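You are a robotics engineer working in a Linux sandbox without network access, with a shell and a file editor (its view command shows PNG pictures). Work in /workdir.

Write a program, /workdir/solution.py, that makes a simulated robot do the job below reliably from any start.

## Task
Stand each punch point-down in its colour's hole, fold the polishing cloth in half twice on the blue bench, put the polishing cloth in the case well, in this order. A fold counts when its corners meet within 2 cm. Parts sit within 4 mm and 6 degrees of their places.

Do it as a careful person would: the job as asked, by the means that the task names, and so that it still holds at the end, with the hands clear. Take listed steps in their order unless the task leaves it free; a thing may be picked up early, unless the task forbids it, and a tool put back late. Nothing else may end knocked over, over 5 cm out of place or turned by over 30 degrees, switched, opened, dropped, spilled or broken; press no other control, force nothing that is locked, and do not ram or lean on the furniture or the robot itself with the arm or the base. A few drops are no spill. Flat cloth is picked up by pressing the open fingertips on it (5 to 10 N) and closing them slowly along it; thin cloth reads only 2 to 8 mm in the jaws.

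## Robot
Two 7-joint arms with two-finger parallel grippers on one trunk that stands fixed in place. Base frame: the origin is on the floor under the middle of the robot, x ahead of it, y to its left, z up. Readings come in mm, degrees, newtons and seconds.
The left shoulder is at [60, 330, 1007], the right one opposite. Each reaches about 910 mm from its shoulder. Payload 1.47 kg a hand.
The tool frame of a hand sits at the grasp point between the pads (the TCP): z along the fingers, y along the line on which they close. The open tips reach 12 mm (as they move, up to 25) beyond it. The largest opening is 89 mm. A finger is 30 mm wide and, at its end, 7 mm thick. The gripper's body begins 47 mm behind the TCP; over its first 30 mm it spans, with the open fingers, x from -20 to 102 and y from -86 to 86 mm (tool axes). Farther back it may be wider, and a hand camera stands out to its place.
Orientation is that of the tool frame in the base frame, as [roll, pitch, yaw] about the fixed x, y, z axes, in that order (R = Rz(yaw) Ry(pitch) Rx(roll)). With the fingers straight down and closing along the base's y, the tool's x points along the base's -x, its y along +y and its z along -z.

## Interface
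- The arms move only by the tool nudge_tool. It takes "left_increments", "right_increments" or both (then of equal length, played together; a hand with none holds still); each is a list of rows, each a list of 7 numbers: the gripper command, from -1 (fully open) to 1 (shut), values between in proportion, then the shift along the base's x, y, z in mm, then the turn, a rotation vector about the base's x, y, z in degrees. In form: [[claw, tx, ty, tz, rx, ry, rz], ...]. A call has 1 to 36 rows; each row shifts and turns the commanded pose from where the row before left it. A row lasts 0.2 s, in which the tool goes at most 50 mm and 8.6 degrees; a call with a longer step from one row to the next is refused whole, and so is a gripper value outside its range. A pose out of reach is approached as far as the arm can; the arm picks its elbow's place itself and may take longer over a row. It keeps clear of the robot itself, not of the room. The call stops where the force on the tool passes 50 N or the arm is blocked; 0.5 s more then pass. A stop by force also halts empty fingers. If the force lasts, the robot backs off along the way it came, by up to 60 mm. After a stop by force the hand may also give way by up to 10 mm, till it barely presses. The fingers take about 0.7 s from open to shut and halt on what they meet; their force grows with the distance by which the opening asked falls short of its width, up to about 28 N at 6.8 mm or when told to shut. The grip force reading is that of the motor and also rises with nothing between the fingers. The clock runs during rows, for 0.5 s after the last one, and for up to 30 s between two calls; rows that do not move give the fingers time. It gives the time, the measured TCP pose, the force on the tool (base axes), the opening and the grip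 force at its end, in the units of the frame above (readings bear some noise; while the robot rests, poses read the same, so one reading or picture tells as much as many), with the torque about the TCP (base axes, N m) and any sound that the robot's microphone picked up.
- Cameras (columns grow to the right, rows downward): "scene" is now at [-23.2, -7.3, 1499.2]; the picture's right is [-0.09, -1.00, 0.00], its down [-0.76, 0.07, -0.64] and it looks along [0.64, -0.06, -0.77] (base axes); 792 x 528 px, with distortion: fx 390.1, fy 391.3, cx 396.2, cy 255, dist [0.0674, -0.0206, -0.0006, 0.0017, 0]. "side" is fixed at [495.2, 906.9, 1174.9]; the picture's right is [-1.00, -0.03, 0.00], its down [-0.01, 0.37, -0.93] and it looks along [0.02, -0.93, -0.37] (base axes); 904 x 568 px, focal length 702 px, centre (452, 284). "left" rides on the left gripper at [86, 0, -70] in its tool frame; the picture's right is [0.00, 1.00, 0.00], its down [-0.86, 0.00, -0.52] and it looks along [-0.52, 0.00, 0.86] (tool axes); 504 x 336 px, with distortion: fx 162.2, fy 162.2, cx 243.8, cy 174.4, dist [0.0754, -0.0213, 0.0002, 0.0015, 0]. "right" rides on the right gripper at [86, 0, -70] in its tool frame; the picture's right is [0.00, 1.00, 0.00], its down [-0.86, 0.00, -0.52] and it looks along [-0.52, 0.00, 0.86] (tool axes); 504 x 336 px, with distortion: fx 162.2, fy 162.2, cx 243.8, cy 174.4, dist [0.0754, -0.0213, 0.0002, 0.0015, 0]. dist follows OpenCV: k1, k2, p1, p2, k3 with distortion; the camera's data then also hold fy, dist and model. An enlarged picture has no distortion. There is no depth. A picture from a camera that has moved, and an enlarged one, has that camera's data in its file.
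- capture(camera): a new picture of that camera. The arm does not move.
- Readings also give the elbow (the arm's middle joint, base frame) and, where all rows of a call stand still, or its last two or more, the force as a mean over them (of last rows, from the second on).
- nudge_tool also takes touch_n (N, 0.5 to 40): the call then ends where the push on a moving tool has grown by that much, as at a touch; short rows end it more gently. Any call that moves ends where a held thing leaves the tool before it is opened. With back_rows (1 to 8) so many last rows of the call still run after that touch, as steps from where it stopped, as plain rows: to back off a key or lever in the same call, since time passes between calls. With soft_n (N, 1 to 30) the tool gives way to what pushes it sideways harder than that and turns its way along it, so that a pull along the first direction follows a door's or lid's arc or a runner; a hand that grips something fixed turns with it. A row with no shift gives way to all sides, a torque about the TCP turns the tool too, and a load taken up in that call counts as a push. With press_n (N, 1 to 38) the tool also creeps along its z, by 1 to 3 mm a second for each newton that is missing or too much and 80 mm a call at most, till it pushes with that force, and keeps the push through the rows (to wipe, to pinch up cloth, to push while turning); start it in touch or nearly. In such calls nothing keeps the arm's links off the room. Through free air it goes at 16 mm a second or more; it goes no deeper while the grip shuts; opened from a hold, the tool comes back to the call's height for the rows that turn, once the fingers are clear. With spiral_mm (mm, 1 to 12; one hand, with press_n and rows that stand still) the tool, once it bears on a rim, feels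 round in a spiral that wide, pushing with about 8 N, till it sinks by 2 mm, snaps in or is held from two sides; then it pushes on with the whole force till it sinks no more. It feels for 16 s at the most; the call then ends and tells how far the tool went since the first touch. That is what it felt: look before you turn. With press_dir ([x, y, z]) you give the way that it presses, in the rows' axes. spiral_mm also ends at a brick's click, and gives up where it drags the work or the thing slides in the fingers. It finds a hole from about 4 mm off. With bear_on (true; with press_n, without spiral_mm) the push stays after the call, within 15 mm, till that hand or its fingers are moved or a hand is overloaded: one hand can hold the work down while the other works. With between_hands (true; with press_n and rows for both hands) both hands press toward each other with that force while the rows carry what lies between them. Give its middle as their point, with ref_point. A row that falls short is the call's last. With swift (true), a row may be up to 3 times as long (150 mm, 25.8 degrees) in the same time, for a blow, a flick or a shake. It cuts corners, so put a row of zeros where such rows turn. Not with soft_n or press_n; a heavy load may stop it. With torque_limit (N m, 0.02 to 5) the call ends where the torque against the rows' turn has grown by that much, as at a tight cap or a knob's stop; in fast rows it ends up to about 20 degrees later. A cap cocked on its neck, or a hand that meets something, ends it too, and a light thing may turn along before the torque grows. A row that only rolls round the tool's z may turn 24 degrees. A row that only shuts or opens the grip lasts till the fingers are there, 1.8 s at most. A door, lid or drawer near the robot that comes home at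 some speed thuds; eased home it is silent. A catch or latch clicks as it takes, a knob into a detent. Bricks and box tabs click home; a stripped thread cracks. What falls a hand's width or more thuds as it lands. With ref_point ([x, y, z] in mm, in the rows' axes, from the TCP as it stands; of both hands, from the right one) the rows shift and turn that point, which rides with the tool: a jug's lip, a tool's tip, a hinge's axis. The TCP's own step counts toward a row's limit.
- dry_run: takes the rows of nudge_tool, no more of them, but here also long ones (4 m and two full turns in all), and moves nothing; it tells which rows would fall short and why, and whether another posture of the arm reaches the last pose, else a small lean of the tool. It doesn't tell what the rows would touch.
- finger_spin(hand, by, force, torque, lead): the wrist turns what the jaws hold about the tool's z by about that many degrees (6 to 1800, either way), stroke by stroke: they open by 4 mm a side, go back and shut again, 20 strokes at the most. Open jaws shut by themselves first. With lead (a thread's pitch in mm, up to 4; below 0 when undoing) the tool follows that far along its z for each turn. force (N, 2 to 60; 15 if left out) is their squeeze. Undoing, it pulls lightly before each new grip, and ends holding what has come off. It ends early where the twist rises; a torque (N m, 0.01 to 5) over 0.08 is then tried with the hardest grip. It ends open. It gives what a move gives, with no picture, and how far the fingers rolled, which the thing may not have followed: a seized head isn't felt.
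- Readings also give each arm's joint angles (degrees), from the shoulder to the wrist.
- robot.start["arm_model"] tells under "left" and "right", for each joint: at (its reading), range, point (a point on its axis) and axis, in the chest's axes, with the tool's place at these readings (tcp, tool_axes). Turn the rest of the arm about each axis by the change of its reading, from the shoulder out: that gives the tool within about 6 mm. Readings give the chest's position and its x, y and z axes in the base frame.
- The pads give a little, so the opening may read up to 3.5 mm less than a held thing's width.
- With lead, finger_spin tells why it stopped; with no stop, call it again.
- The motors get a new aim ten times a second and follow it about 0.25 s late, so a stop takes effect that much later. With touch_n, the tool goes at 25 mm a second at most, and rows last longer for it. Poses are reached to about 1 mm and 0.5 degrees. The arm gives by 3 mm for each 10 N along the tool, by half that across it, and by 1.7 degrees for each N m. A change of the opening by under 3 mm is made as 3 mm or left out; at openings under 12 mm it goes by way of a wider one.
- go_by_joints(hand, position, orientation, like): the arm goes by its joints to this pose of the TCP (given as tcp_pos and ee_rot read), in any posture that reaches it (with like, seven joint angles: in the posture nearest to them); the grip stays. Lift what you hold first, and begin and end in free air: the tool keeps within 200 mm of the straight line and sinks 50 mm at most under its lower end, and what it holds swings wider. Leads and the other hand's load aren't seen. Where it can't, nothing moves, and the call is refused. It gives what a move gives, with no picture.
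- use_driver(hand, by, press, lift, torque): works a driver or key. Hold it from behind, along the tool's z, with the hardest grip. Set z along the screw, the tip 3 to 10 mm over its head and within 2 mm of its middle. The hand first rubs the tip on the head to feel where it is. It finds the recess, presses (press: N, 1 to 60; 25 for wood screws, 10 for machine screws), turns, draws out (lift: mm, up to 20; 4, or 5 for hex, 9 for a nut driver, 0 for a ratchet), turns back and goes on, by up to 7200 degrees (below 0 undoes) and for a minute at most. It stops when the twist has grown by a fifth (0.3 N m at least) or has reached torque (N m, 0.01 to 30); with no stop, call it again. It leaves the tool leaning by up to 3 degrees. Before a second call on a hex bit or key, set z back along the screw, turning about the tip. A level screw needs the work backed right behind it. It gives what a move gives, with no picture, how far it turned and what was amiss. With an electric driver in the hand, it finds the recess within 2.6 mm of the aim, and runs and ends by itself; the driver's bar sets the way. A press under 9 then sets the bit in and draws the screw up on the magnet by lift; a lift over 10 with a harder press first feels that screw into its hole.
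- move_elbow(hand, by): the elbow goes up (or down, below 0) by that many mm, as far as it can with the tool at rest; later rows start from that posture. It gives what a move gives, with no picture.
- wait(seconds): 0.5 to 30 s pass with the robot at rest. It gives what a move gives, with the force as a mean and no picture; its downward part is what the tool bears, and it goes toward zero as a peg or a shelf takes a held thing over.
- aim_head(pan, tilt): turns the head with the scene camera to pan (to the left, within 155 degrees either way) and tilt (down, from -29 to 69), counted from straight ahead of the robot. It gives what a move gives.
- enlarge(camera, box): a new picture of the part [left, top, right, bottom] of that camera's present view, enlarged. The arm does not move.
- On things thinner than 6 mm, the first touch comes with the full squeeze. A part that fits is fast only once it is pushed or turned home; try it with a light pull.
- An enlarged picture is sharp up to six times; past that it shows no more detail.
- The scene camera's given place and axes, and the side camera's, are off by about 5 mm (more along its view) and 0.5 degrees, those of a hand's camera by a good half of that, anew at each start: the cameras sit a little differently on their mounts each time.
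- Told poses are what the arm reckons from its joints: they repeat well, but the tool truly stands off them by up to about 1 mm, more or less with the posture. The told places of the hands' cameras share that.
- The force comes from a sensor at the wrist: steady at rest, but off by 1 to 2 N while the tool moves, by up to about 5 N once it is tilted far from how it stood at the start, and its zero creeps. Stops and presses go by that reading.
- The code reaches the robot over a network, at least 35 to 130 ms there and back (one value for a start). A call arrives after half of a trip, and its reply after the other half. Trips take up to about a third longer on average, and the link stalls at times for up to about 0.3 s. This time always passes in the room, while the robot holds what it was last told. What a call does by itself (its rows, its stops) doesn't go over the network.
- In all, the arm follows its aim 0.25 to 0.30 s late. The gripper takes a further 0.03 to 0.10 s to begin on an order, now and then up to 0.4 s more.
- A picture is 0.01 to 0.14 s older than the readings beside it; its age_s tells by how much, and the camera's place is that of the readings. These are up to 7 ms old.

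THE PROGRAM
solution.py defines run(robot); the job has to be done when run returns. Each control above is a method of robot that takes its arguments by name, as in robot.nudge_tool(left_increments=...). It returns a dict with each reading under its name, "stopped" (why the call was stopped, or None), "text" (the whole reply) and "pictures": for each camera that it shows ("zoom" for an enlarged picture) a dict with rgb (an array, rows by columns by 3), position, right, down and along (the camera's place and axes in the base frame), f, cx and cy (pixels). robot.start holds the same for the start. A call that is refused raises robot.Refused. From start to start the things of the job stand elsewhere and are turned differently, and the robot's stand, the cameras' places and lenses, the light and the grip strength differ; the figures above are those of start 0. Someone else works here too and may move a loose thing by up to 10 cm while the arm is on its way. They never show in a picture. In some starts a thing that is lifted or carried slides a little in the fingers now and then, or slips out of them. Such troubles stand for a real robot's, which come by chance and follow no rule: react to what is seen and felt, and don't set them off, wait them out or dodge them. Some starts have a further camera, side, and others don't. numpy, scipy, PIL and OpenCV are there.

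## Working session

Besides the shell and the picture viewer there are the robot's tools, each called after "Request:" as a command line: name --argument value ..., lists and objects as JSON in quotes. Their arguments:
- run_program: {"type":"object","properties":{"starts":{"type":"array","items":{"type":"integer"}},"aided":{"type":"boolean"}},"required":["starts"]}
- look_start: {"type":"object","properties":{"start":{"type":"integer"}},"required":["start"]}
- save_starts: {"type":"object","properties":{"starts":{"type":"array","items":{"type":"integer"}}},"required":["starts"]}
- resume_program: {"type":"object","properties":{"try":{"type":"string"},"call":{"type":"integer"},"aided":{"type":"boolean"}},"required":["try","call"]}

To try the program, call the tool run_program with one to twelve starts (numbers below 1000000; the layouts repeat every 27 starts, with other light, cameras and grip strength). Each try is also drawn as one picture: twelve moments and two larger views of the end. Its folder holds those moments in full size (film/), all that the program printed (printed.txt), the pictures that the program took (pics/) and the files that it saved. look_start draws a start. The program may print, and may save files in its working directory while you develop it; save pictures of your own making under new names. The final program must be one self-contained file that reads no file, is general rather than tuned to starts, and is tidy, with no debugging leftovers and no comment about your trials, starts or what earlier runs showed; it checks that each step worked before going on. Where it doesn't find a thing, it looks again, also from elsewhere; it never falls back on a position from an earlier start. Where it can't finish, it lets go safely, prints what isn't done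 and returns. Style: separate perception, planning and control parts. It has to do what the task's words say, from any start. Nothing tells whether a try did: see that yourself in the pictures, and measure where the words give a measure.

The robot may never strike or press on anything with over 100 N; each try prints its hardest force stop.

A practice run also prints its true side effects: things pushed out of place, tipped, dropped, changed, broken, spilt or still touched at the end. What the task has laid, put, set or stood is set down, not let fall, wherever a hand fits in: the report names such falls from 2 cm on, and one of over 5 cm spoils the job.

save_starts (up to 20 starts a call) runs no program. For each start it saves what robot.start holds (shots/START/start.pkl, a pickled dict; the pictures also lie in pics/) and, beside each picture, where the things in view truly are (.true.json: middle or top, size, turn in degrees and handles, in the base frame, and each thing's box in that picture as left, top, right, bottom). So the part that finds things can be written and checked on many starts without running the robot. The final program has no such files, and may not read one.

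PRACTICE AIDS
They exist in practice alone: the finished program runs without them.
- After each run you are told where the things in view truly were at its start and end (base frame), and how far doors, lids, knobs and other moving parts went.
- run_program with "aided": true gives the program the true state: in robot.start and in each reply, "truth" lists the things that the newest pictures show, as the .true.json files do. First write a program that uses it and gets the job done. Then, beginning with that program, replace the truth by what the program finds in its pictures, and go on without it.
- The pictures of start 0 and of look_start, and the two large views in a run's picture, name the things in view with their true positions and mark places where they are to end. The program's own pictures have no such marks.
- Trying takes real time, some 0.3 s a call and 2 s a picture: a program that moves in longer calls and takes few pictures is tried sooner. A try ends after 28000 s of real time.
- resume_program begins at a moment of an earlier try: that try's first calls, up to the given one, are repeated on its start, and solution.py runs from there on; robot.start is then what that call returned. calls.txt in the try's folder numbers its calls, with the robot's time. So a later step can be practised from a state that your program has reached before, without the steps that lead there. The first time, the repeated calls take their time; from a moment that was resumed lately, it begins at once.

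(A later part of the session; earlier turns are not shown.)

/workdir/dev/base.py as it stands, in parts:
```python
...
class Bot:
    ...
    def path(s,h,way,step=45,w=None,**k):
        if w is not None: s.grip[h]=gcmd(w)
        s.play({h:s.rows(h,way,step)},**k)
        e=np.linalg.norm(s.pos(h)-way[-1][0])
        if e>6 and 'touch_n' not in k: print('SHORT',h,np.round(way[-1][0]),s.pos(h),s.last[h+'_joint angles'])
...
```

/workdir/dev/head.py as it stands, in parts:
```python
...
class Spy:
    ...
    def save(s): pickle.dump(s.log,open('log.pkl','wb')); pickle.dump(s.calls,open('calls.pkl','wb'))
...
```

```bash
cd /workdir && cat src/54_plan_cloth.py src/90_run.py
```

```text
WRIST_NEAR = 185.0
TRAVEL_HEIGHT = BENCH_Z + 185
SHOVE_OPENING = 80.0
PINCH_OPENING = 50.0
RIDGE_WIDTH = 13.0          # closing further under pressure would tuck a second pleat in
PINCH_INSET = {LEFT: 18.0, RIGHT: 25.0}     # the right hand leans, and touches with its tips' near corners
GRIP_DEPTH = 22.0           # how much of an edge the jaws take
GRIP_GAP = 6.0              # between the fingertips and the bench's edge
PAGE_RUN_ON = 10.0          # an end that is let go upright falls forward by that much
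EDGE_LANE = {LEFT: 600.0, RIGHT: 90.0}      # the y at which a hand has room to work level with the bench's edge
GRIP_LEAN = {LEFT: 70.0, RIGHT: 60.0}        # a steeper finger would scrape the top layer back
DRAW_ANGLE = -15.0          # cloth drawn square over the bench's edge may catch on it
DRAWN_TO = np.array([222.0, -77.0])         # where the cloth's middle comes to lie, from the edge and the lane
FOLD_ANGLE = -55.0          # the way that one of its sides then faces


def in_reach(hand, pose_at, leans):
    """The first of the leans at which the wrist is neither too far from the shoulder nor too near."""
    for lean in leans:
        pose = pose_at(lean)
        if WRIST_NEAR < stretch(hand, pose) < WRIST_REACH - 8:
            break
    return pose


LEANS = sorted(range(-30, 56), key=abs)


def leaning(hand, xy, height, R):
    """Shut fingertips at xy, tilted from R along the arm no more than the reach demands."""
    along = turn("z", azimuth(hand, xy))
    return in_reach(hand, lambda lean: tip_pose(xy, height, along @ turn("y", -lean) @ along.T @ R), LEANS)


def pitched(hand, xy, height, yaw):
    """Like `leaning`, but with both fingertips level."""
    return in_reach(hand, lambda pitch: tip_pose(xy, height, pointing_down(yaw, pitch)), LEANS)


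def aloft(hand, pose, extra=0.0):
    """The pose, raised until the fingertips pass over everything."""
    tip = tip_of(pose)
    return leaning(hand, tip, max(TRAVEL_HEIGHT + extra, tip[2]) - BENCH_Z, pose.R)


def edgewise(heading, lean):
    """Tool axes for holding a sheet by its faces: the fingers lean toward `heading` and the jaws
    close in the upright plane of that heading."""
    return pointing_down(heading + 90, 0, -lean)


def tip_height(pose, opening):
    """How far the lowest point of the fingers stands above the bench."""
    corners = np.array([[x, side * (opening / 2 + 5), tip_reach(opening)] for x in (-11, 11) for side in (-1, 1)])
    return float((pose.p + corners @ pose.R.T)[:, 2].min() - BENCH_Z)


def with_tips_at(pose, opening, height):
    return Pose(pose.p + [0, 0, height - tip_height(pose, opening)], pose.R)


def case_points(case):
    """Points on the case's rim and bar, and on the punches in it."""
    def outline(corners, z):
        return at_height(np.concatenate(np.linspace(corners, np.roll(corners, 1, 0), 24)), z)

    return np.r_[outline(case.corners, WELL_RIM), outline(case.bar, HOLE_TOP),
                 punch_points({colour: case.hole(colour) for colour in COLOURS})]


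def room(hand, poses, opening, obstacles):
    """The least clearance along the poses; below zero if one is out of reach."""
    return min(clearance(pose, opening, obstacles) if reachable(hand, pose, 0, 160) else -50.0 for pose in poses)


def plan_shove(middle, goal, by, obstacles):
    """Poses for two fingertips of the left hand that slide cloth from `middle` to `goal` and turn it by
    that angle, or None. They press off its middle only where they must."""
    spots = [np.zeros(2)] + [off * unit(bearing(goal - middle) + side) for off in (35, 70) for side in (0, 60, -60)]
    for most, spot, swivel in product((32, 50), spots, sorted(range(-135, 136, 15), key=abs)):
        start, end = middle + spot, goal + turn("z", by)[:2, :2] @ spot
        yaw = azimuth(LEFT, (start + end) / 2) + swivel - by / 2
        way = [pitched(LEFT, start + share * (end - start), 0, yaw + share * by) for share in np.linspace(0, 1, 5)]
        if max(lean_of(pose.R) for pose in way) < most and room(LEFT, way, SHOVE_OPENING, obstacles) > 10:
            return way
    return None


def choose_corner(cloth, just_hung, sense):
    """The bend of the outline that is likeliest to be a free corner. After a hanging, it is to be a
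    neighbour of the corner that was pinned, so that the pleats of that hanging are pulled apart; and
    rather the one that carries on round the cloth in the same sense, since two corners can keep a hem."""
    pinned = cloth.extreme(DRAW_ANGLE)

    def doubt(corner):
        return (corner.doubt + just_hung * 0.2 * min(abs(length(corner.point - pinned) - CLOTH_SIDE), 100)
                - 9 * sense * side_of(corner, cloth))

    return min(cloth.corners, key=doubt)


def side_of(corner, cloth):
    """1 or -1 as the corner lies left or right of the way that the cloth was drawn up."""
    return np.sign((corner.point - cloth.centre) @ unit(DRAW_ANGLE + 90))


def lift_way(hand, grip, heading, height):
    """Poses that raise an edge gripped at the bench's edge until the cloth hangs over the bench."""
    return [leaning(hand, grip + [x, 0], up, edgewise(heading, lean))
            for x, up, lean in ((10, 45, 40), (70, 150, 15), (120, height, 0))]


def upright_turn(hand, start, goal):
    """Poses that turn the hand from one yaw to the other while it points down, which spares its reach."""
    spot = drawn_in(hand, Pose(start.p, pointing_down(yaw_of(start.R))))
    return [spot, Pose(spot.p, pointing_down(yaw_of(goal.R)))]


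def plan_hang(corner, edge, lane):
    """Two lists of poses for a pin on the corner. The first pushes the cloth off the bench's edge and
    sweeps along it till all of the cloth hangs; the second draws it back up, which irons it out."""
    start, brink = corner.point + 26 * unit(corner.inward), edge + 18
    askew = wrap(corner.inward - 180 - 0.7 * DRAW_ANGLE)
    off = [(start + [brink, start[1]]) / 2, [brink, start[1]]] + [[brink, lane + y] for y in (180, 40, -110, 0)]
    back = [[brink, lane] + along * unit(DRAW_ANGLE) for along in (100, 200, 300, 400)]
    off, back = ([leaning(LEFT, np.array(xy), 0, pointing_down(-askew / 2)) for xy in way] for way in (off, back))
    return [leaning(LEFT, start, 0, pointing_down(askew / 2))] + off, back


def iron_way(tip, outward):
    """Poses that bring the shut fingertips down on a corner from within, and wipe out over its tip."""
    R = pointing_down(nearest(outward + 90, azimuth(LEFT, tip), 180))
    return [with_tips_at(leaning(LEFT, tip + along * unit(outward), 0, R), 0, height)
            for along, height in ((-24, 50), (-24, 20), (-10, 5), (0, 5))]


def tent_ways(centre, angle, span, run, landing):
    """For each hand, poses that pinch the cloth's middle line, lift it till both halves hang and draw back
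    (the first four), and lay the halves down together toward `angle`. Their ends touch down in a nearly level
    `run` up to `landing`, so that they trail; set down upright, they would curl under."""
    spots = {hand: centre + (span / 2 - PINCH_INSET[hand]) * unit(angle + side)
             for hand, side in ((LEFT, 90), (RIGHT, -90))}
    stations = [(0, 0), (0, 60), (0, 155), (landing - run, 152), (landing - run + 2, 142), (landing, 122),
                (landing + 65, 58), (landing + 110, 18), (landing + 124, 10)]
    return {hand: [pitched(hand, spot + along * unit(angle), height, angle + 90) for along, height in stations]
            for hand, spot in spots.items()}


def plan_tent(centre, angle, span, obstacles, margin):
    """The tent ways that leave the hands room, with a long run and little lean of the right hand; or None.
    The folded cloth stays within the ground that the flat one covered."""
    choices = []
    for run, landing in product((72, 46, 20), (20, 0, -20, -40, -60)):
        ways = tent_ways(centre, angle, span, run, landing)
        free = min(room(hand, way, PINCH_OPENING, obstacles) for hand, way in ways.items())
        if free > margin and run - landing < 110:
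            choices.append((max(20, *(lean_of(pose.R) for pose in ways[RIGHT])) - 0.25 * run - min(free, 14), ways))
    return min(choices, key=itemgetter(0))[1] if choices else None


def plan_lane(case, edge):
    """The y at which to hang the cloth over the edge. Drawn up from there, it comes to lie as near to
    the right hand as the case allows, but no nearer than that hand needs."""
    obstacles = case_points(case)
    axes = np.array([unit(FOLD_ANGLE), unit(FOLD_ANGLE + 90)])
    for lane in np.arange(634 - 0.62 * edge, 600, 10):
        centre = np.array([edge, lane]) + DRAWN_TO
        if (np.abs((obstacles[:, :2] - centre) @ axes.T).max(1).min() > CLOTH_SIDE / 2 + 20
                and plan_tent(centre, FOLD_ANGLE, CLOTH_SIDE, obstacles, 22)):
            break
    return float(lane)


def grip_spot(box, edge):
    """Where the fingertips meet on the middle line of cloth that juts over the bench's edge."""
    return box.centre + (edge - GRIP_GAP - box.centre[0]) / unit(box.angle)[0] * unit(box.angle)


def scoop_way(hand, grip, heading, thickness):
    """(opening, pose) pairs that bring the lower fingertip under jutting cloth, even if it droops, raise
    it, and close the upper finger on it."""
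    R = edgewise(heading, GRIP_LEAN[hand])
    upward = R[:, 1] * np.sign(R[2, 1])
    wide = 66 / upward[2]
    stations = [(wide, 50, 90), (wide, 50, -32), (wide, 0, -32), (wide, 6, -16), (wide, 7, -4), (60, 4, 3),
                (44, 1, 5), (26, 1, 5), (thickness + 8, 1, 5), (thickness, 1, 5)]
    return [(opening, Pose(at_height(grip - back * unit(heading), BENCH_Z + height) + opening / 2 * upward
                           - tip_reach(opening) * R[:, 2], R)) for opening, back, height in stations]


def page_turn(grip, heading, span):
    """Poses that carry the strip's near end, held at `grip`, up over the middle and down `span` farther on.
    The first three raise it and leave the strip slack, so that it is not drawn along."""
    span -= PAGE_RUN_ON
    stations = [(20, 38, 38), (52, 80, 20), (120, 112, 0),
                (0.72 * span, 98, -8), (0.93 * span, 50, -10), (span, 14, -10)]
    return [leaning(LEFT, grip + along * unit(heading), height, edgewise(heading, lean))
            for along, height, lean in stations]


def lay_way(hand, case, heading, flip, start):
    """Poses that lower the folded cloth's free end outside that end of the well which lies toward `heading`
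    (in the case's frame), and draw it in over the wall, so that all its layers trail; set down upright, a corner
    would buckle. With a flip of 180 degrees it comes to lie on its other face."""
    heading += case.angle
    stations = [(start - 20, 290, 45), (start, 205, 55), (start, 148, 58), (112, 141, 56), (86, 114, 54), (58, 77, 50),
                (0, 40, 44), (-30, 26, 42), (-52, 19, 42)]
    return [leaning(hand, case.well + along * unit(heading), height, edgewise(heading, lean) @ turn("z", flip))
            for along, height, lean in stations]


def take_up_way(hand, way):
    """Poses that lift the cloth off the end of that way again."""
    return [leaning(hand, tip_of(pose), height, way[-1].R) for pose, height in ((way[-2], 70), (way[-4], 200))]


def plan_lays(case, edge):
    """Each (hand, way) for laying the cloth along the well that leaves the hand room. The best comes first:
    its held edge is as level as can be, and the fingers lean toward the free end."""
    obstacles, choices = case_points(case), []
    passage = obstacles[obstacles[:, 1] > EDGE_LANE[RIGHT] - 100, 0].min(initial=np.inf) - edge
    toll = {LEFT: 0, RIGHT: 9 + max(0, 135 - passage) + max(0, 320 - edge)}

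    def rate(hand, heading, flip, start):
        way = lay_way(hand, case, heading, flip, start)
        skew = max(np.degrees(np.arcsin(abs(pose.R[2, 0]))) for pose in way[1:])
        upright = 42 - np.degrees(np.arcsin(way[-1].R[:2, 2] @ unit(case.angle + heading)))
        wrist = min(np.linalg.norm(obstacles - wrist_of(hand, pose), axis=1).min() for pose in way)
        free = min(room(hand, way, 0, obstacles), wrist - 75)
        cost = skew + upright / 2 + 6 * max(0, 8 - free) + toll[hand] + flip / 60 - 0.6 * start
        return cost, free, (hand, way)

    for manner in product((LEFT, RIGHT), (0, 180), (0, 180)):
        choices.append(min((rate(*manner, start) for start in (162, 155, 148, 141)), key=itemgetter(0)))
    choices.sort(key=itemgetter(0))
    return [lay for rank, (_, free, lay) in enumerate(choices) if rank == 0 or free > 5]


def plan_fetch(cloth, case):
    """(hand, pose) for pinching cloth that lies in or on the case, where its support is level; or None."""
    grid = cloth.centre + pattern_grid(150, 150, 25).reshape(-1, 2)
    inset = np.array([cv2.pointPolygonTest(cloth.points.astype(np.float32), tuple(xy), True) for xy in grid])
    level = np.maximum(-case.beyond_well(grid), case.beyond_case(grid))
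    obstacles = case_points(case)
    for spot in grid[np.argsort(-np.minimum(inset, level - 15))[:12]]:
        for most, hand, swivel in product((25, 50), (LEFT, RIGHT), sorted(range(-120, 121, 20), key=abs)):
            pose = pitched(hand, spot, HOLE_FLOOR - BENCH_Z, azimuth(hand, spot) + swivel)
            if lean_of(pose.R) < most and room(hand, [pose], SHOVE_OPENING, obstacles) > 8:
                return hand, pose
    return None


def run(robot):
    rig = Rig(robot)
    bench = Bench(rig)
    punches, cloth = PunchJob(rig, bench), ClothJob(rig, bench)
    stowed = False
    try:
        bench.survey()
        punches.do()
        bench.park(RIGHT)
        cloth.do()
        stowed = True
    except (Failed, robot.Refused) as trouble:
        print("Trouble:", trouble)
        with suppress(robot.Refused):
            (cloth if cloth.begun else punches).let_go()
    for hand in (LEFT, RIGHT):
        with suppress(robot.Refused):
            bench.park(hand)
    undone = [f"the {colour} punch is not in its hole" for colour in COLOURS if colour not in bench.placed]
    undone += [] if stowed else ["the cloth does not lie folded in the well"]
    print("Not done: " + "; ".join(undone) if undone else "Done.")
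```

```bash
cd /workdir && cat > dev/sheet.py <<'E'
import sys,glob,os
from PIL import Image,ImageDraw
run,a,b=sys.argv[1],int(sys.argv[2]),int(sys.argv[3]); out=sys.argv[4]; W=int(sys.argv[5]) if len(sys.argv)>5 else 300
fs=sorted((int(os.path.basename(f).split('_')[0]),f) for f in glob.glob(f'runs/{run}/pics/*.png'))
fs=[(n,f) for n,f in fs if a<=n<=b]
C=1800//W; H=int(W*0.8); R=(len(fs)+C-1)//C
im=Image.new('RGB',(C*W,R*H))
for i,(n,f) in enumerate(fs):
    p=Image.open(f).convert('RGB'); p.thumbnail((W,H)); ImageDraw.Draw(p).text((3,3),os.path.basename(f)[:-4],fill=(255,0,0)); im.paste(p,((i%C)*W,(i//C)*H))
im.save(out)
E
python dev/sheet.py 089_start329 204 425 v/a.png; python dev/sheet.py 089_start329 549 700 v/b.png; python dev/sheet.py 089_start339 280 400 v/c.png 450; python dev/sheet.py 089_start329 884 1030 v/d.png
```

```text
(no output)
```

View /workdir/v/a.png

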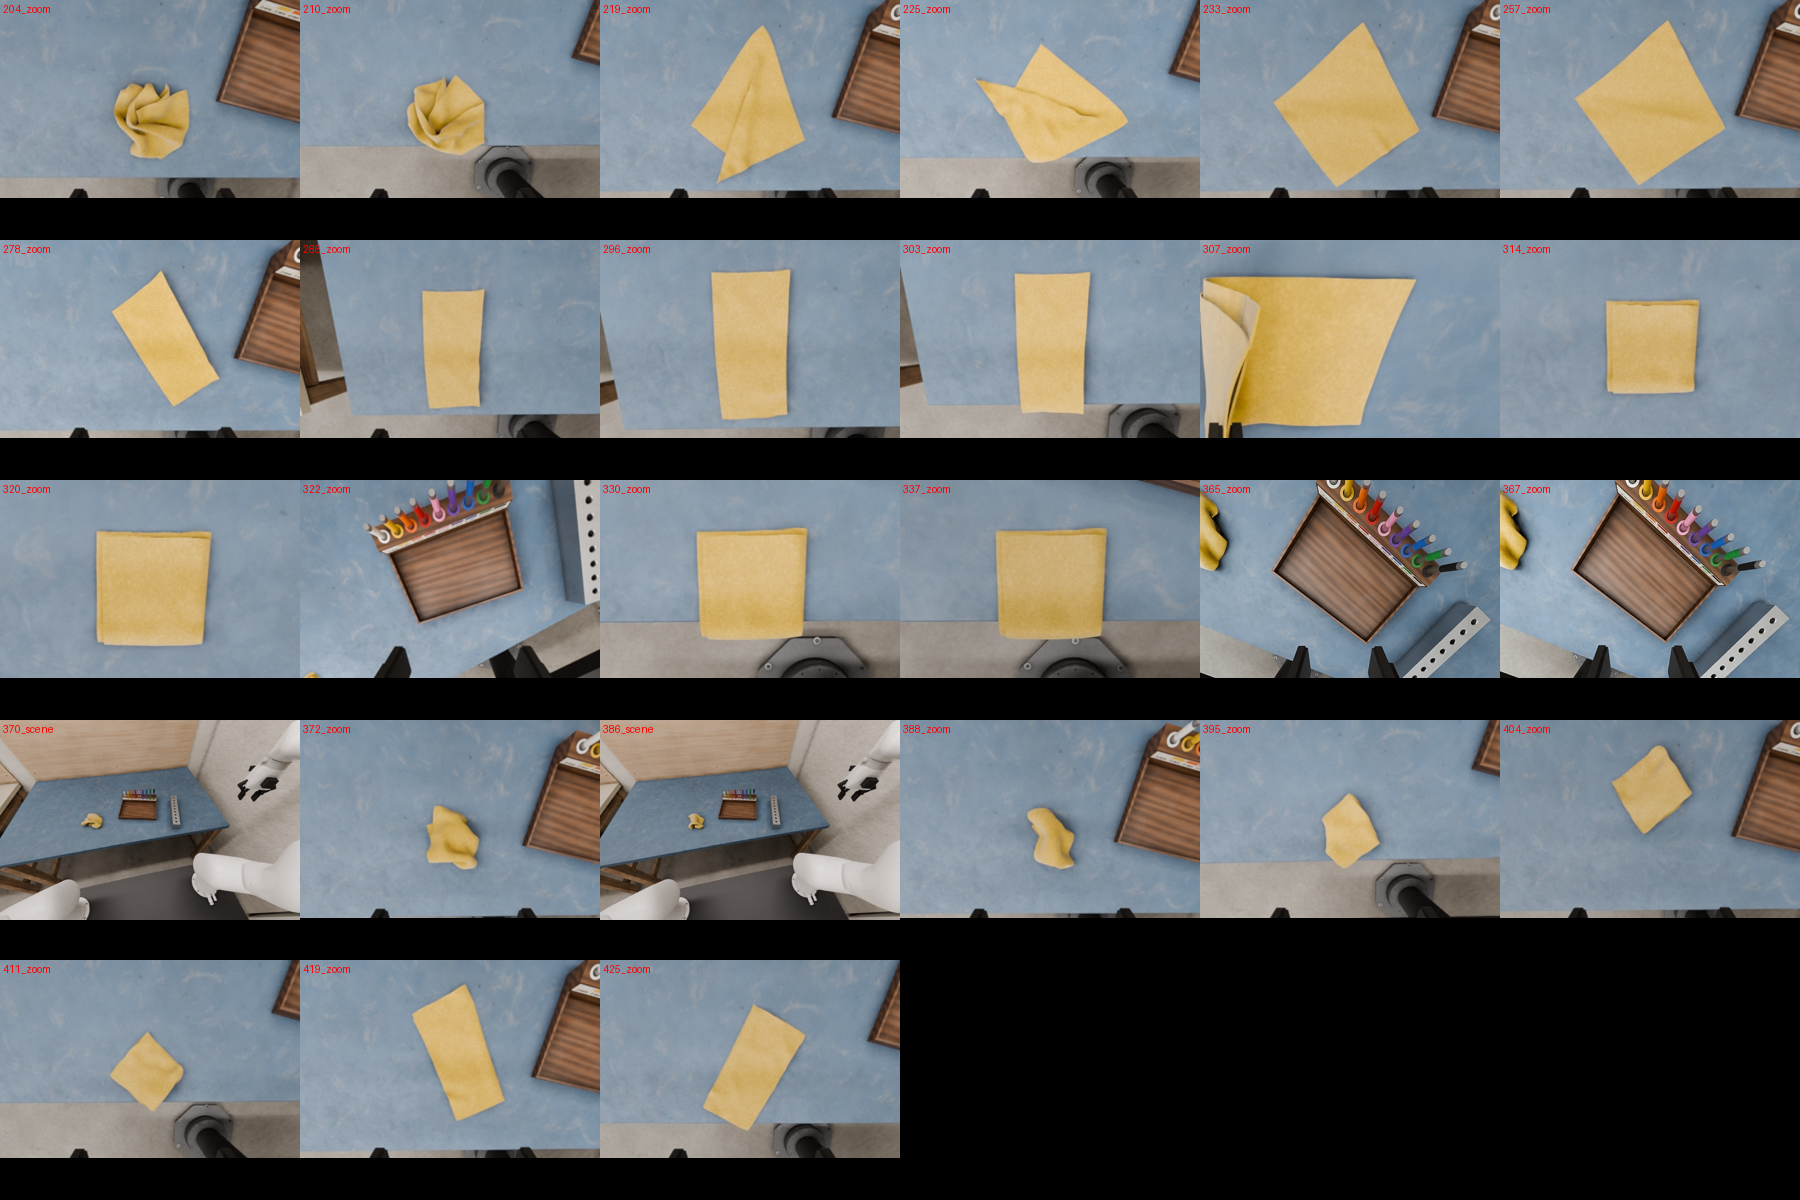

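View /workdir/v/b.png

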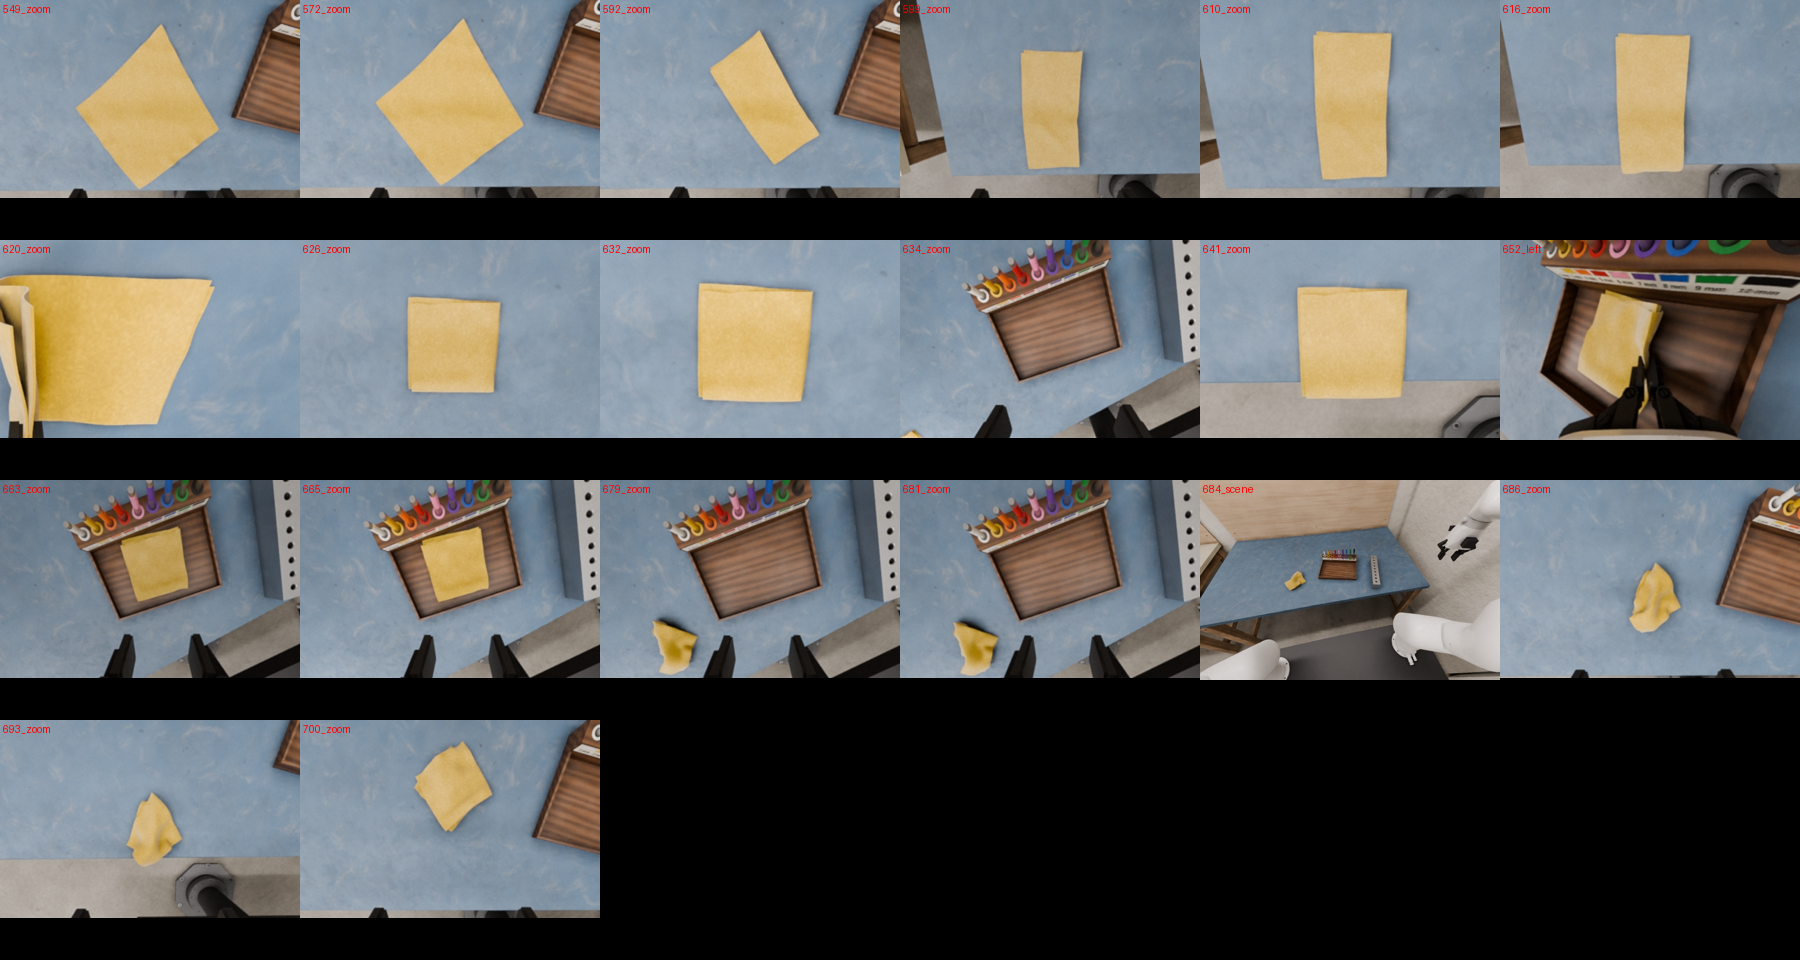

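View /workdir/v/c.png

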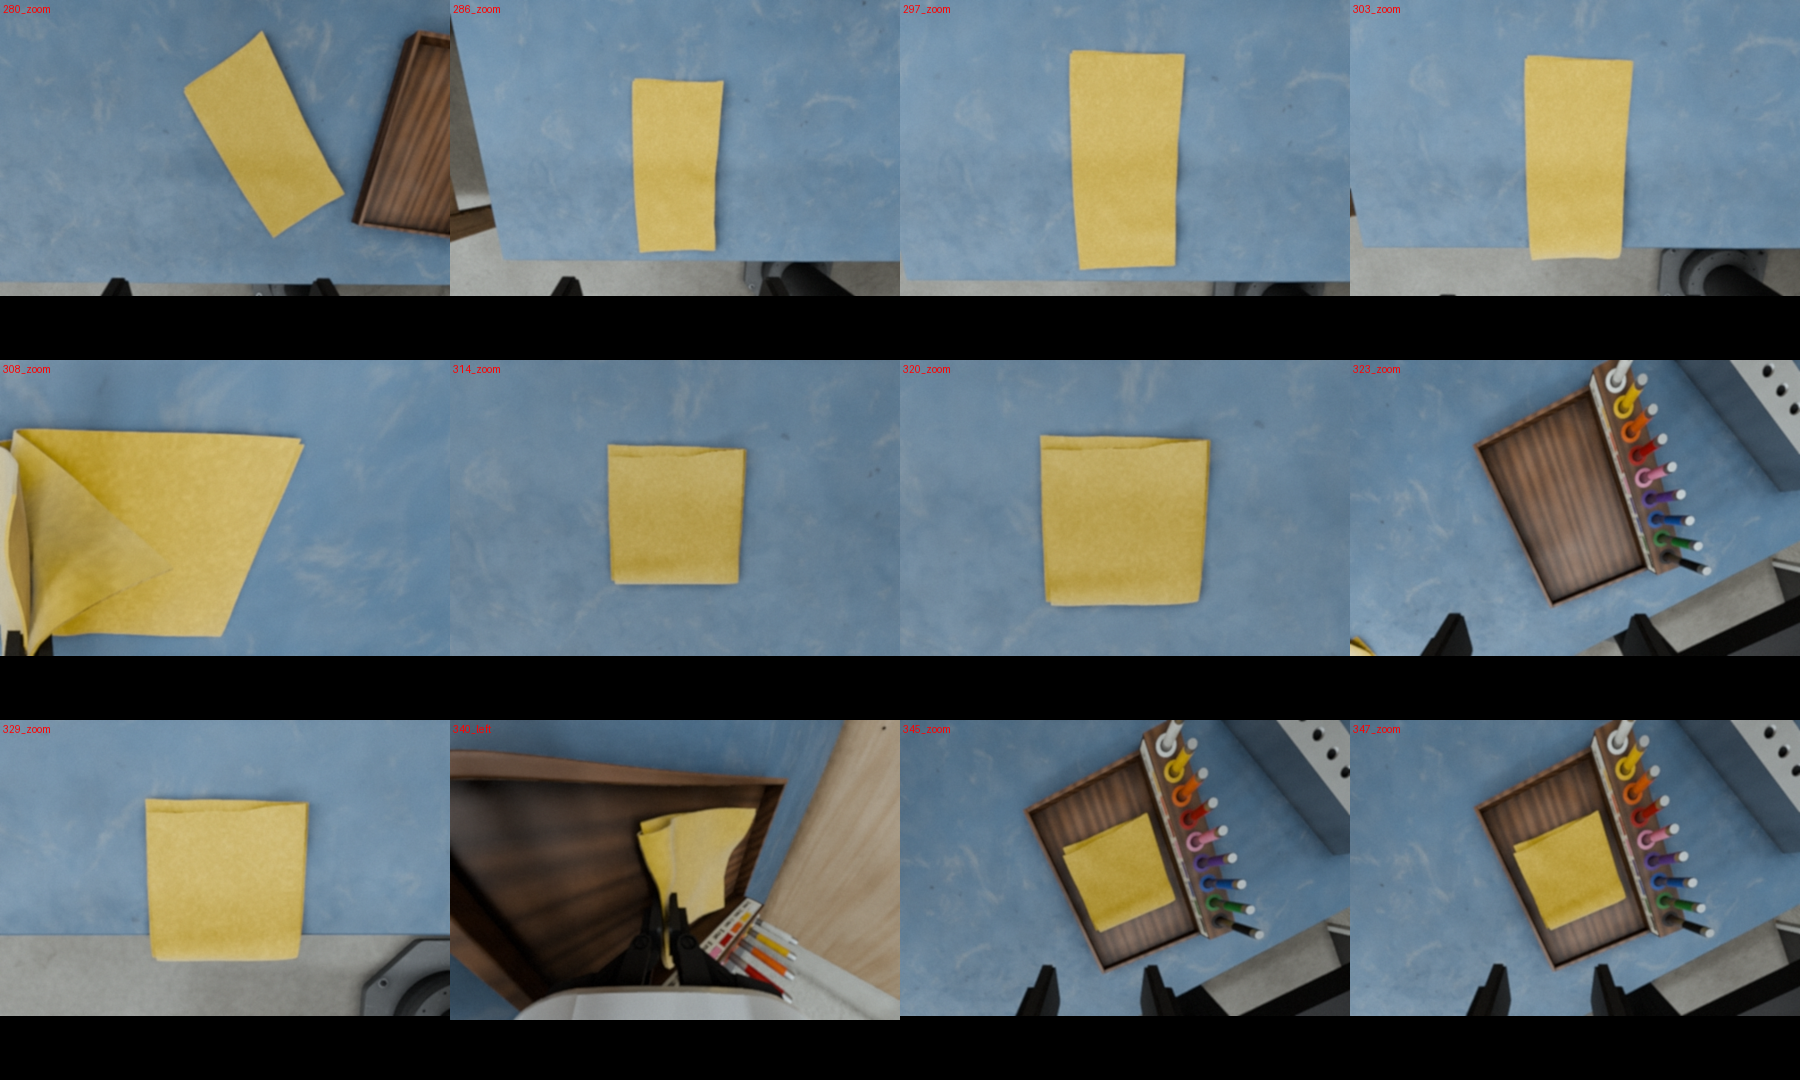

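```bash
cd /workdir; sed -n 300,350p runs/089_start329/calls.txt; cat src/60_rig.py | sed -n 1,200p; cat dev/lays.py; ls dev
```

```text
300 498.4 s nudge_tool
301 500.6 s nudge_tool
302 503.9 s nudge_tool
303 504.0 s dry_run
304 504.0 s dry_run
305 507.0 s nudge_tool
306 507.8 s nudge_tool
307 510.9 s nudge_tool
308 513.8 s nudge_tool
309 516.0 s nudge_tool
310 518.0 s nudge_tool
311 519.6 s nudge_tool
312 521.5 s nudge_tool
313 524.5 s nudge_tool
314 526.7 s nudge_tool
315 532.9 s nudge_tool
316 534.4 s nudge_tool
317 535.2 s nudge_tool
318 536.8 s nudge_tool
319 540.2 s nudge_tool
320 540.2 s enlarge
321 542.2 s nudge_tool
322 542.3 s enlarge
323 543.2 s nudge_tool
324 545.8 s go_by_joints
325 545.8 s capture
326 549.0 s nudge_tool
327 549.0 s enlarge
328 551.8 s nudge_tool
329 555.7 s nudge_tool
330 556.9 s nudge_tool
331 562.8 s nudge_tool
332 564.6 s nudge_tool
333 567.8 s nudge_tool
334 571.0 s nudge_tool
335 572.3 s nudge_tool
336 573.9 s nudge_tool
337 574.8 s nudge_tool
338 576.1 s nudge_tool
339 578.4 s go_by_joints
340 578.5 s capture
341 581.6 s nudge_tool
342 581.6 s enlarge
343 584.9 s nudge_tool
344 586.1 s nudge_tool
345 590.7 s nudge_tool
346 591.6 s nudge_tool
347 593.1 s nudge_tool
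348 596.1 s nudge_tool
349 596.1 s enlarge
350 598.7 s go_by_joints


# ----------------------------------------------------------------------------------------------
# Control
# ----------------------------------------------------------------------------------------------

class Failed(Exception):
    """A step of the job could not be done."""


def jaw_command(opening):
    return float(np.clip(1 - 2 * opening / OPEN, -1, 1))


def swing(hand, start, goal):
    """The turn from start to goal as (change of yaw, change of lean); the yaw goes the way round
    that keeps the wrist within its range."""
    yaws = [nearest(yaw_of(pose.R), azimuth(hand, pose.p), 360) for pose in (start, goal)]
    lean = turn("z", -yaws[1]) @ goal.R @ (turn("z", -yaws[0]) @ start.R).T
    return yaws[1] - yaws[0], Rotation.from_matrix(lean).as_rotvec(degrees=True)


def rows_needed(hand, start, goal, step):
    yaw, lean = swing(hand, start, goal)
    return int(max(1, np.ceil(length(goal.p - start.p) / step), np.ceil(np.hypot(yaw, length(lean)) / 8)))


def increments(hand, start, goal, count):
    yaw, lean = swing(hand, start, goal)
    first = yaw_of(start.R)
    axes = [turn("z", first + yaw * s) @ Rotation.from_rotvec(lean * s, degrees=True).as_matrix()
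            @ turn("z", -first) @ start.R for s in np.linspace(0, 1, count + 1)]
    return [[*(goal.p - start.p) / count, *Rotation.from_matrix(b @ a.T).as_rotvec(degrees=True)]
            for a, b in zip(axes, axes[1:])]


class Rig:
    """The robot's controls, in terms of poses, openings and pictures."""

    STILL = [0.0] * 6

    def __init__(self, robot):
        self.robot = robot
        self.state = robot.start
        self.opening = {hand: OPEN for hand in SHOULDER}
        self.mount_error = {hand: np.zeros(6) for hand in SHOULDER}
        self.wide = {}

    def pose(self, hand):
        R = Rotation.from_euler("xyz", self.state[f"{hand}_ee_rot"], degrees=True).as_matrix()
        return Pose(np.array(self.state[f"{hand}_tcp_pos"], float), R)

    def force(self, hand):
        return np.array(self.state[f"{hand}_contact_force"], float)

    def width(self, hand):
        return self.state[f"{hand}_gripper_width"]

    def squeeze(self, hand):
        return self.state[f"{hand}_finger_force"]

    def elbow_swing(self, hand):
        return abs(self.state[f"{hand}_joint angles"][2])

    def play(self, rows, **options):
        """Runs rows of [opening, shift, turn] for one or both hands; tells why it stopped, if it did."""
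        count = max(map(len, rows.values()))
        for first in range(0, count, 36):
            part = {hand: own[first:first + 36] for hand, own in rows.items()}
            self.opening.update({hand: own[-1][0] for hand, own in part.items()})
            self.state = self.robot.nudge_tool(**options, **{
                f"{hand}_increments": [[jaw_command(row[0]), *map(float, row[1:])] for row in own]
                for hand, own in part.items()})
            if self.state["stopped"]:
                break
        return self.state["stopped"]

    def move(self, ways, step=48.0, **options):
        """Takes each hand through its list of poses, leg by leg together."""
        rows = {hand: [] for hand in ways}
        at = {hand: self.pose(hand) for hand in ways}
        for leg in range(max(map(len, ways.values()))):
            goal = {hand: way[min(leg, len(way) - 1)] for hand, way in ways.items()}
            count = max(rows_needed(hand, at[hand], goal[hand], step) for hand in ways)
            for hand in ways:
                rows[hand] += [[self.opening[hand], *row] for row in increments(hand, at[hand], goal[hand], count)]
            at = goal
        return self.play(rows, **options)

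    def go(self, hand, *poses, opening=None, **options):
        if opening is not None:
            self.opening[hand] = opening
        return self.move({hand: poses}, **options)

    def arrived(self, hand, pose, within=8.0):
        return length(self.pose(hand).p - pose.p) < within

    def can_go(self, hand, *poses):
        """Whether the arm would get through these poses."""
        rows = []
        for start, goal in zip((self.pose(hand), *poses), poses):
            rows += [[0.0, *map(float, row)]
                     for row in increments(hand, start, goal, -(-rows_needed(hand, start, goal, 150) // 3))]
        try:
            return "every row is in reach" in self.robot.dry_run(**{f"{hand}_increments": rows})["text"]
        except self.robot.Refused:
            return False

    def holds_punch(self, hand):
        return self.opening[hand] == 0 and 1.5 < self.width(hand) < 16

    def raised(self, hand, by):
        pose = self.pose(hand)
        return Pose(pose.p + [0, 0, by], pose.R)

    def jaws(self, hands, *openings, **options):
        return self.play({hand: [[opening, *self.STILL] for opening in openings] for hand in hands}, **options)

    def rest(self, hand, pose):
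        """Goes by the joints, which also unwinds the arm into its usual posture."""
        angles = Rotation.from_matrix(pose.R).as_euler("xyz", degrees=True)
        try:
            self.state = self.robot.go_by_joints(hand=hand, position=pose.p.tolist(), orientation=angles.tolist(),
                                                 like=[0, -10, 0, 100, 0, 90, 0])
        except self.robot.Refused:
            self.go(hand, pose)

    def _picture(self, camera, data):
        picture = Picture(data)
        return picture.shifted(self.mount_error[camera]) if camera in SHOULDER else picture

    def capture(self, camera):
        data = self.robot.capture(camera=camera)["pictures"][camera]
        self.wide[camera] = Picture(data), self.pose(camera) if camera in SHOULDER else None
        return self._picture(camera, data)

    def look(self, camera, points):
        """An enlarged picture that just holds these points."""
        if camera not in self.wide:
            self.capture(camera)
        wide, then = self.wide[camera]
        if then is not None:
            now = self.pose(camera)
            points = (points - now.p) @ now.R @ then.R.T + then.p
        box = [int(round(edge)) for edge in wide.frame(points)]
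        return self._picture(camera, self.robot.enlarge(camera=camera, box=box)["pictures"]["zoom"])
import sys; sys.path.insert(0,'dev')
exec(open('dev/lib.py').read())
def ranked(case, edge):
    obstacles, choices = case_points(case), []
    passage = obstacles[obstacles[:, 1] > EDGE_LANE[RIGHT] - 100, 0].min(initial=np.inf) - edge
    toll = {LEFT: 0, RIGHT: 9 + max(0, 135 - passage) + max(0, 320 - edge)}
    for hand, heading, flip in product((LEFT, RIGHT), (0, 180), (0, 180)):
        own=[]
        for start in (162, 155, 148, 141):
            way = lay_way(hand, case, heading, flip, start)
            skew = max(np.degrees(np.arcsin(abs(pose.R[2, 0]))) for pose in way[1:])
            upright = 42 - np.degrees(np.arcsin(way[-1].R[:2, 2] @ unit(case.angle + heading)))
            wrist = min(np.linalg.norm(obstacles - wrist_of(hand, pose), axis=1).min() for pose in way)
            free = min(room(hand, way, 0, obstacles), wrist - 75)
            sw=max((wrap(yaw_of(p.R)-azimuth(hand,p.p)) for p in way),key=abs)
            own.append((round(skew + upright / 2 + 6 * max(0, 8 - free) + toll[hand] + flip / 60 - 0.6 * start+97), hand[0], heading, flip, start, 'sw%d'%sw,'sk%d'%skew,'up%d'%upright,'fr%d'%free))
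        choices.append(min(own))
    return sorted(choices)
for s in range(27):
    T=things(s); case=true_case(T); b=T['blue bench']; edge=(b['top'] if 'top' in b else b['centre'])[0]-423
    print(s,round(edge),round(case.angle),case.well.round(),' | '.join(' '.join(map(str,c)) for c in ranked(case,edge)[:3]))
all.py
base.py
c2.py
c3.py
c4.py
c5.py
c6.py
c7.py
c8.py
c9.py
calls.py
casedb.py
caset.py
ch.py
cl.py
cmp.py
colr.py
colr2.py
cr.py
d1.py
d2.py
e1.py
e10.py
e11.py
e12.py
e2.py
e3.py
e4.py
e5.py
e6.py
e7.py
e8.py
e9.py
ed.py
f1.py
f2.py
f3.py
g1.py
head.py
holes.py
hue.py
ik.py
k1.py
lanes.py
lays.py
lib.py
lint.py
m.py
p1.py
p2.py
peeks.py
r1.py
r2.py
r3.py
r4.py
r5.py
r6.py
r7.py
racks.py
racks2.py
s1.py
s2.py
s3.py
s4.py
s5.py
s6.py
s7.py
s8.py
sc.py
sheet.py
show.py
stowpics.py
t1.py
t2.py
t3.py
t_case.py
t_corner.py
t_plan.py
t_rack.py
t_scene.py
vis.py
wells.py
wood.py
```

```bash
cd /workdir && python dev/sheet.py 089_start335 190 700 v/a.png 200; cat src/50_plan_reach.py; cat dev/head.py; cat build.sh
```

```text
# ----------------------------------------------------------------------------------------------
# Planning: places in, poses out
# ----------------------------------------------------------------------------------------------

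WRIST_REACH = 618.0


def wrist_of(hand, pose):
    """Where the forearm ends at this pose."""
    along = pose.R[:, 2]
    to_flange = pose.p - 247 * along - SHOULDER[hand]
    across = to_flange - along * (to_flange @ along)
    return SHOULDER[hand] + to_flange - 76 * across / length(across)


def stretch(hand, pose):
    """Distance from the shoulder to the wrist that this pose asks for."""
    return length(wrist_of(hand, pose) - SHOULDER[hand])


def reachable(hand, pose, margin=0.0, most_swivel=150.0):
    swivel = abs(wrap(yaw_of(pose.R) - azimuth(hand, pose.p)))
    return stretch(hand, pose) < WRIST_REACH - margin and swivel < most_swivel


def hand_boxes(opening):
    """The gripper as boxes (low, high) in the tool frame; it is the same on both sides of y = 0."""
    tip, gap = tip_reach(opening), opening / 2
    boxes = [((-15.5, gap, tip - far), (15.5, gap + 7 + 0.4 * far, tip - near))
             for near, far in ((0, 8), (8, 16), (16, 26), (26, 40), (40, 72))]
    boxes += [((-20, 0, -77), (20, gap + 44, -47)),      # knuckles
              ((20, 0, -100), (102, 48, -47)),           # camera
              ((-42, 0, -250), (42, 64, -77)),           # housing
              ((-80, 0, -165), (0, 35, -95))]            # connector
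    return np.array(boxes, float)


def clearance(pose, opening, points):
    """Least distance from the gripper to the points."""
    if len(points) == 0:
        return np.inf
    local = (points - pose.p) @ pose.R
    local[:, 1] = np.abs(local[:, 1])
    boxes = hand_boxes(opening)[:, None]
    outside = np.maximum(np.maximum(boxes[:, :, 0] - local, local - boxes[:, :, 1]), 0)
    return float(np.sqrt((outside ** 2).sum(-1).min()))


def punch_points(standing):
    """Points on the surface of standing punches, given as {colour: xy}."""
    rings = [circle(xy, PUNCH_RADIUS + 0.3, head_height(colour) - drop)
             for colour, xy in standing.items() for drop in (0, 7, 15, 30, 50)]
    return np.concatenate(rings) if rings else np.empty((0, 3))


def drawn_in(hand, pose):
    """The pose, moved toward the arm if it is out of reach."""
    inward = -at_height(unit(azimuth(hand, pose.p)), 0)
    for _ in range(40):
        if stretch(hand, pose) < WRIST_REACH - 10:
            break
        pose = Pose(pose.p + 10 * inward, pose.R)
    return pose


def viewpoint(hand, target, distance, yaw, pitch):
    """A pose whose camera looks at the target from that distance, as nearly as the reach allows."""
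    R = pointing_down(yaw, pitch)
    return drawn_in(hand, Pose(np.asarray(target, float) - R @ (distance * CAMERA_AXIS + CAMERA_IN_TOOL), R))


# ---- DEV ----
import pickle, time, sys, re, traceback
VERBOSE=False; SHOW=None
class Spy:
    def __init__(s, robot):
        s.r=robot; s.Refused=robot.Refused; s.log=[]; s.t0=time.time(); s.tag=''; s.truth={}; s.n=0; s.calls=[]
        s.start=robot.start if 'left_tcp_pos' in robot.start else robot.wait(seconds=0.5); s.last=s.start; s.note(robot.start)
    def note(s,r):
        for t in r.get('truth') or []: s.truth[t['name']]=t
    def __getattr__(s,name):
        def call(**k):
            r=getattr(s.r,name)(**k); s.note(r); s.n+=1
            if 'left_tcp_pos' in r:
                s.last=r; s.calls.append(dict(n=s.n,name=name,k=k,who=[f.name for f in traceback.extract_stack()][-7:-1],r={a:b for a,b in r.items() if a not in('pictures','arm_model')}))
                if SHOW: s.show(SHOW,name+' '+str(r['stopped'] or '')[:60])
                if r['stopped'] and 'touch_n' not in k and 'held thing' not in r['stopped']: print('STOPPED',s.n,r['time_s'],r['stopped'][:150])
            if name in('capture','enlarge'):
                f=sys._getframe(1); names=[]
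                while f: names.append(f.f_code.co_name); f=f.f_back
                who=next((n for n in names if n not in('capture','look','call','<listcomp>','<lambda>','look_from_above','view_cloth','locate_cloth','shove','_picture')),'')
                s.log.append(dict(tag=(s.tag or who),n=s.n,cam=k['camera'],pic=list(r['pictures'].values())[0],truth=r.get('truth'),state={a:b for a,b in s.last.items() if a not in('pictures','truth','text','arm_model')}))
            return r
        return call
    def show(s,h,tag=''):
        L=s.last; print(tag,'#%d'%s.n,L['time_s'],h[0],L[h+'_tcp_pos'],'F',L[h+'_contact_force'],'w',L[h+'_gripper_width'],L[h+'_finger_force'])
    def save(s): pickle.dump(s.log,open('log.pkl','wb')); pickle.dump(s.calls,open('calls.pkl','wb'))
def true_case(T):
    c=T['gift case']; return Case(np.array(c['centre'][:2])+94*unit(c['yaw']+90),c['yaw'])
def true_punches(T): return {c:np.array(T[c+' grip punch']['centre'][:2]) for c in COLOURS if c+' grip punch' in T}
def run(robot):
    global S
    S=Spy(robot)
    try: trial(S)
    except Failed as e: print('FAILED',e)
    finally: S.save(); print('sim',S.last['time_s'],'real %.0f'%(time.time()-S.t0),'calls',S.n)
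def note(*a):
    out=[]; t=S.truth.get('polishing cloth')
    if a[0].startswith('cloth') and t:
        K=np.array(t['own_corners']); D=sorted(round(length(K[i]-K[j])) for i in range(4) for j in range(i))
        a=a+('| open %.2f top %d'%(t['lies_open'],t['top_z']-740),'d',D if D[0]<30 else [D[0],D[-2],D[-1]], ' '.join('%d,%d,%d'%(k[0],k[1],k[2]-740) for k in K) if D[-1]<60 else [int(k[2]-740) for k in K] if t['lies_open']>.9 or D[0]<30 else '', t['centre'] if 'well' in a[0] else '')
    for x in a:
        if a[0] in (" hover"," insert"," done"," over") and not VERBOSE and not any(v is None for v in a) or a[0] in COLOURS and not VERBOSE: return
        if a[0] in ('lies',' upright') and isinstance(x,str) and x+' grip punch' in S.truth: t=S.truth[x+' grip punch']; out.append('[true %s tilt %s]'%(t['centre'],t['tilt']))
        if isinstance(x,str) and x in COLOURS and x+' grip punch' in S.truth and a[0]==' over':
            t=S.truth[x+' grip punch']; out.append('true foot %s tilt %s'%(t['foot_top_z'][0],t['tilt']))
        elif isinstance(x,np.ndarray): out.append(str(x.round(1).tolist()))
        elif isinstance(x,float): out.append('%.1f'%x)
        elif isinstance(x,tuple): out.append(re.sub(r'np.float64\((-?\d+\.\d)\d*\)|(\.\d)\d+',r'\1\2',str(x)))
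        else: out.append(str(x))
    print('#%d %.0f'%(S.n,S.last['time_s']),*out)
def peek(h):
    L=S.last; S.tag='peek'; p=np.array(L[h+'_tcp_pos']); w=Picture(S.r.start['pictures']['scene']) if 'pictures' in S.r.start and 'scene' in S.r.start['pictures'] else Picture(S.capture(camera='scene')['pictures']['scene'])
    S.enlarge(camera='scene',box=[int(e) for e in w.frame(np.r_[circle(p,90,p[2]),circle(p,170 if p[2]>900 else 90,740)])]); S.tag=''

def known_bench(S,rig):
    S.capture(camera='scene'); S.capture(camera='left'); S.capture(camera='right'); T=S.truth; b=Bench(rig); b.case=true_case(T); k=T.get('tempering block'); P=true_punches(T)
    b.edge=T['blue bench']['top'][0]-423 if 'top' in T['blue bench'] else T['blue bench']['centre'][0]-423
    b.placed=[c for c in P if length(P[c]-b.case.hole(c))<5]
    if k: mid=np.array(k['centre'][:2]); b.rack=Rack(mid,k['yaw'],{c:P[c] for c in P if length(P[c]-mid)<130})
    for h in SHOULDER: rig.opening[h]=0 if rig.squeeze(h)>10 else rig.width(h)
    return b
#!/bin/bash
cd /workdir
if [ $# = 0 ]; then cat src/*.py > solution.py; else (cat src/*.py | sed 's/^def run(robot):/def real_run(robot):/'; cat dev/head.py; for f in "$@"; do cat dev/$f.py; done) > solution.py; fi
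python -m pyflakes solution.py 2>/dev/null; python -m py_compile solution.py
```

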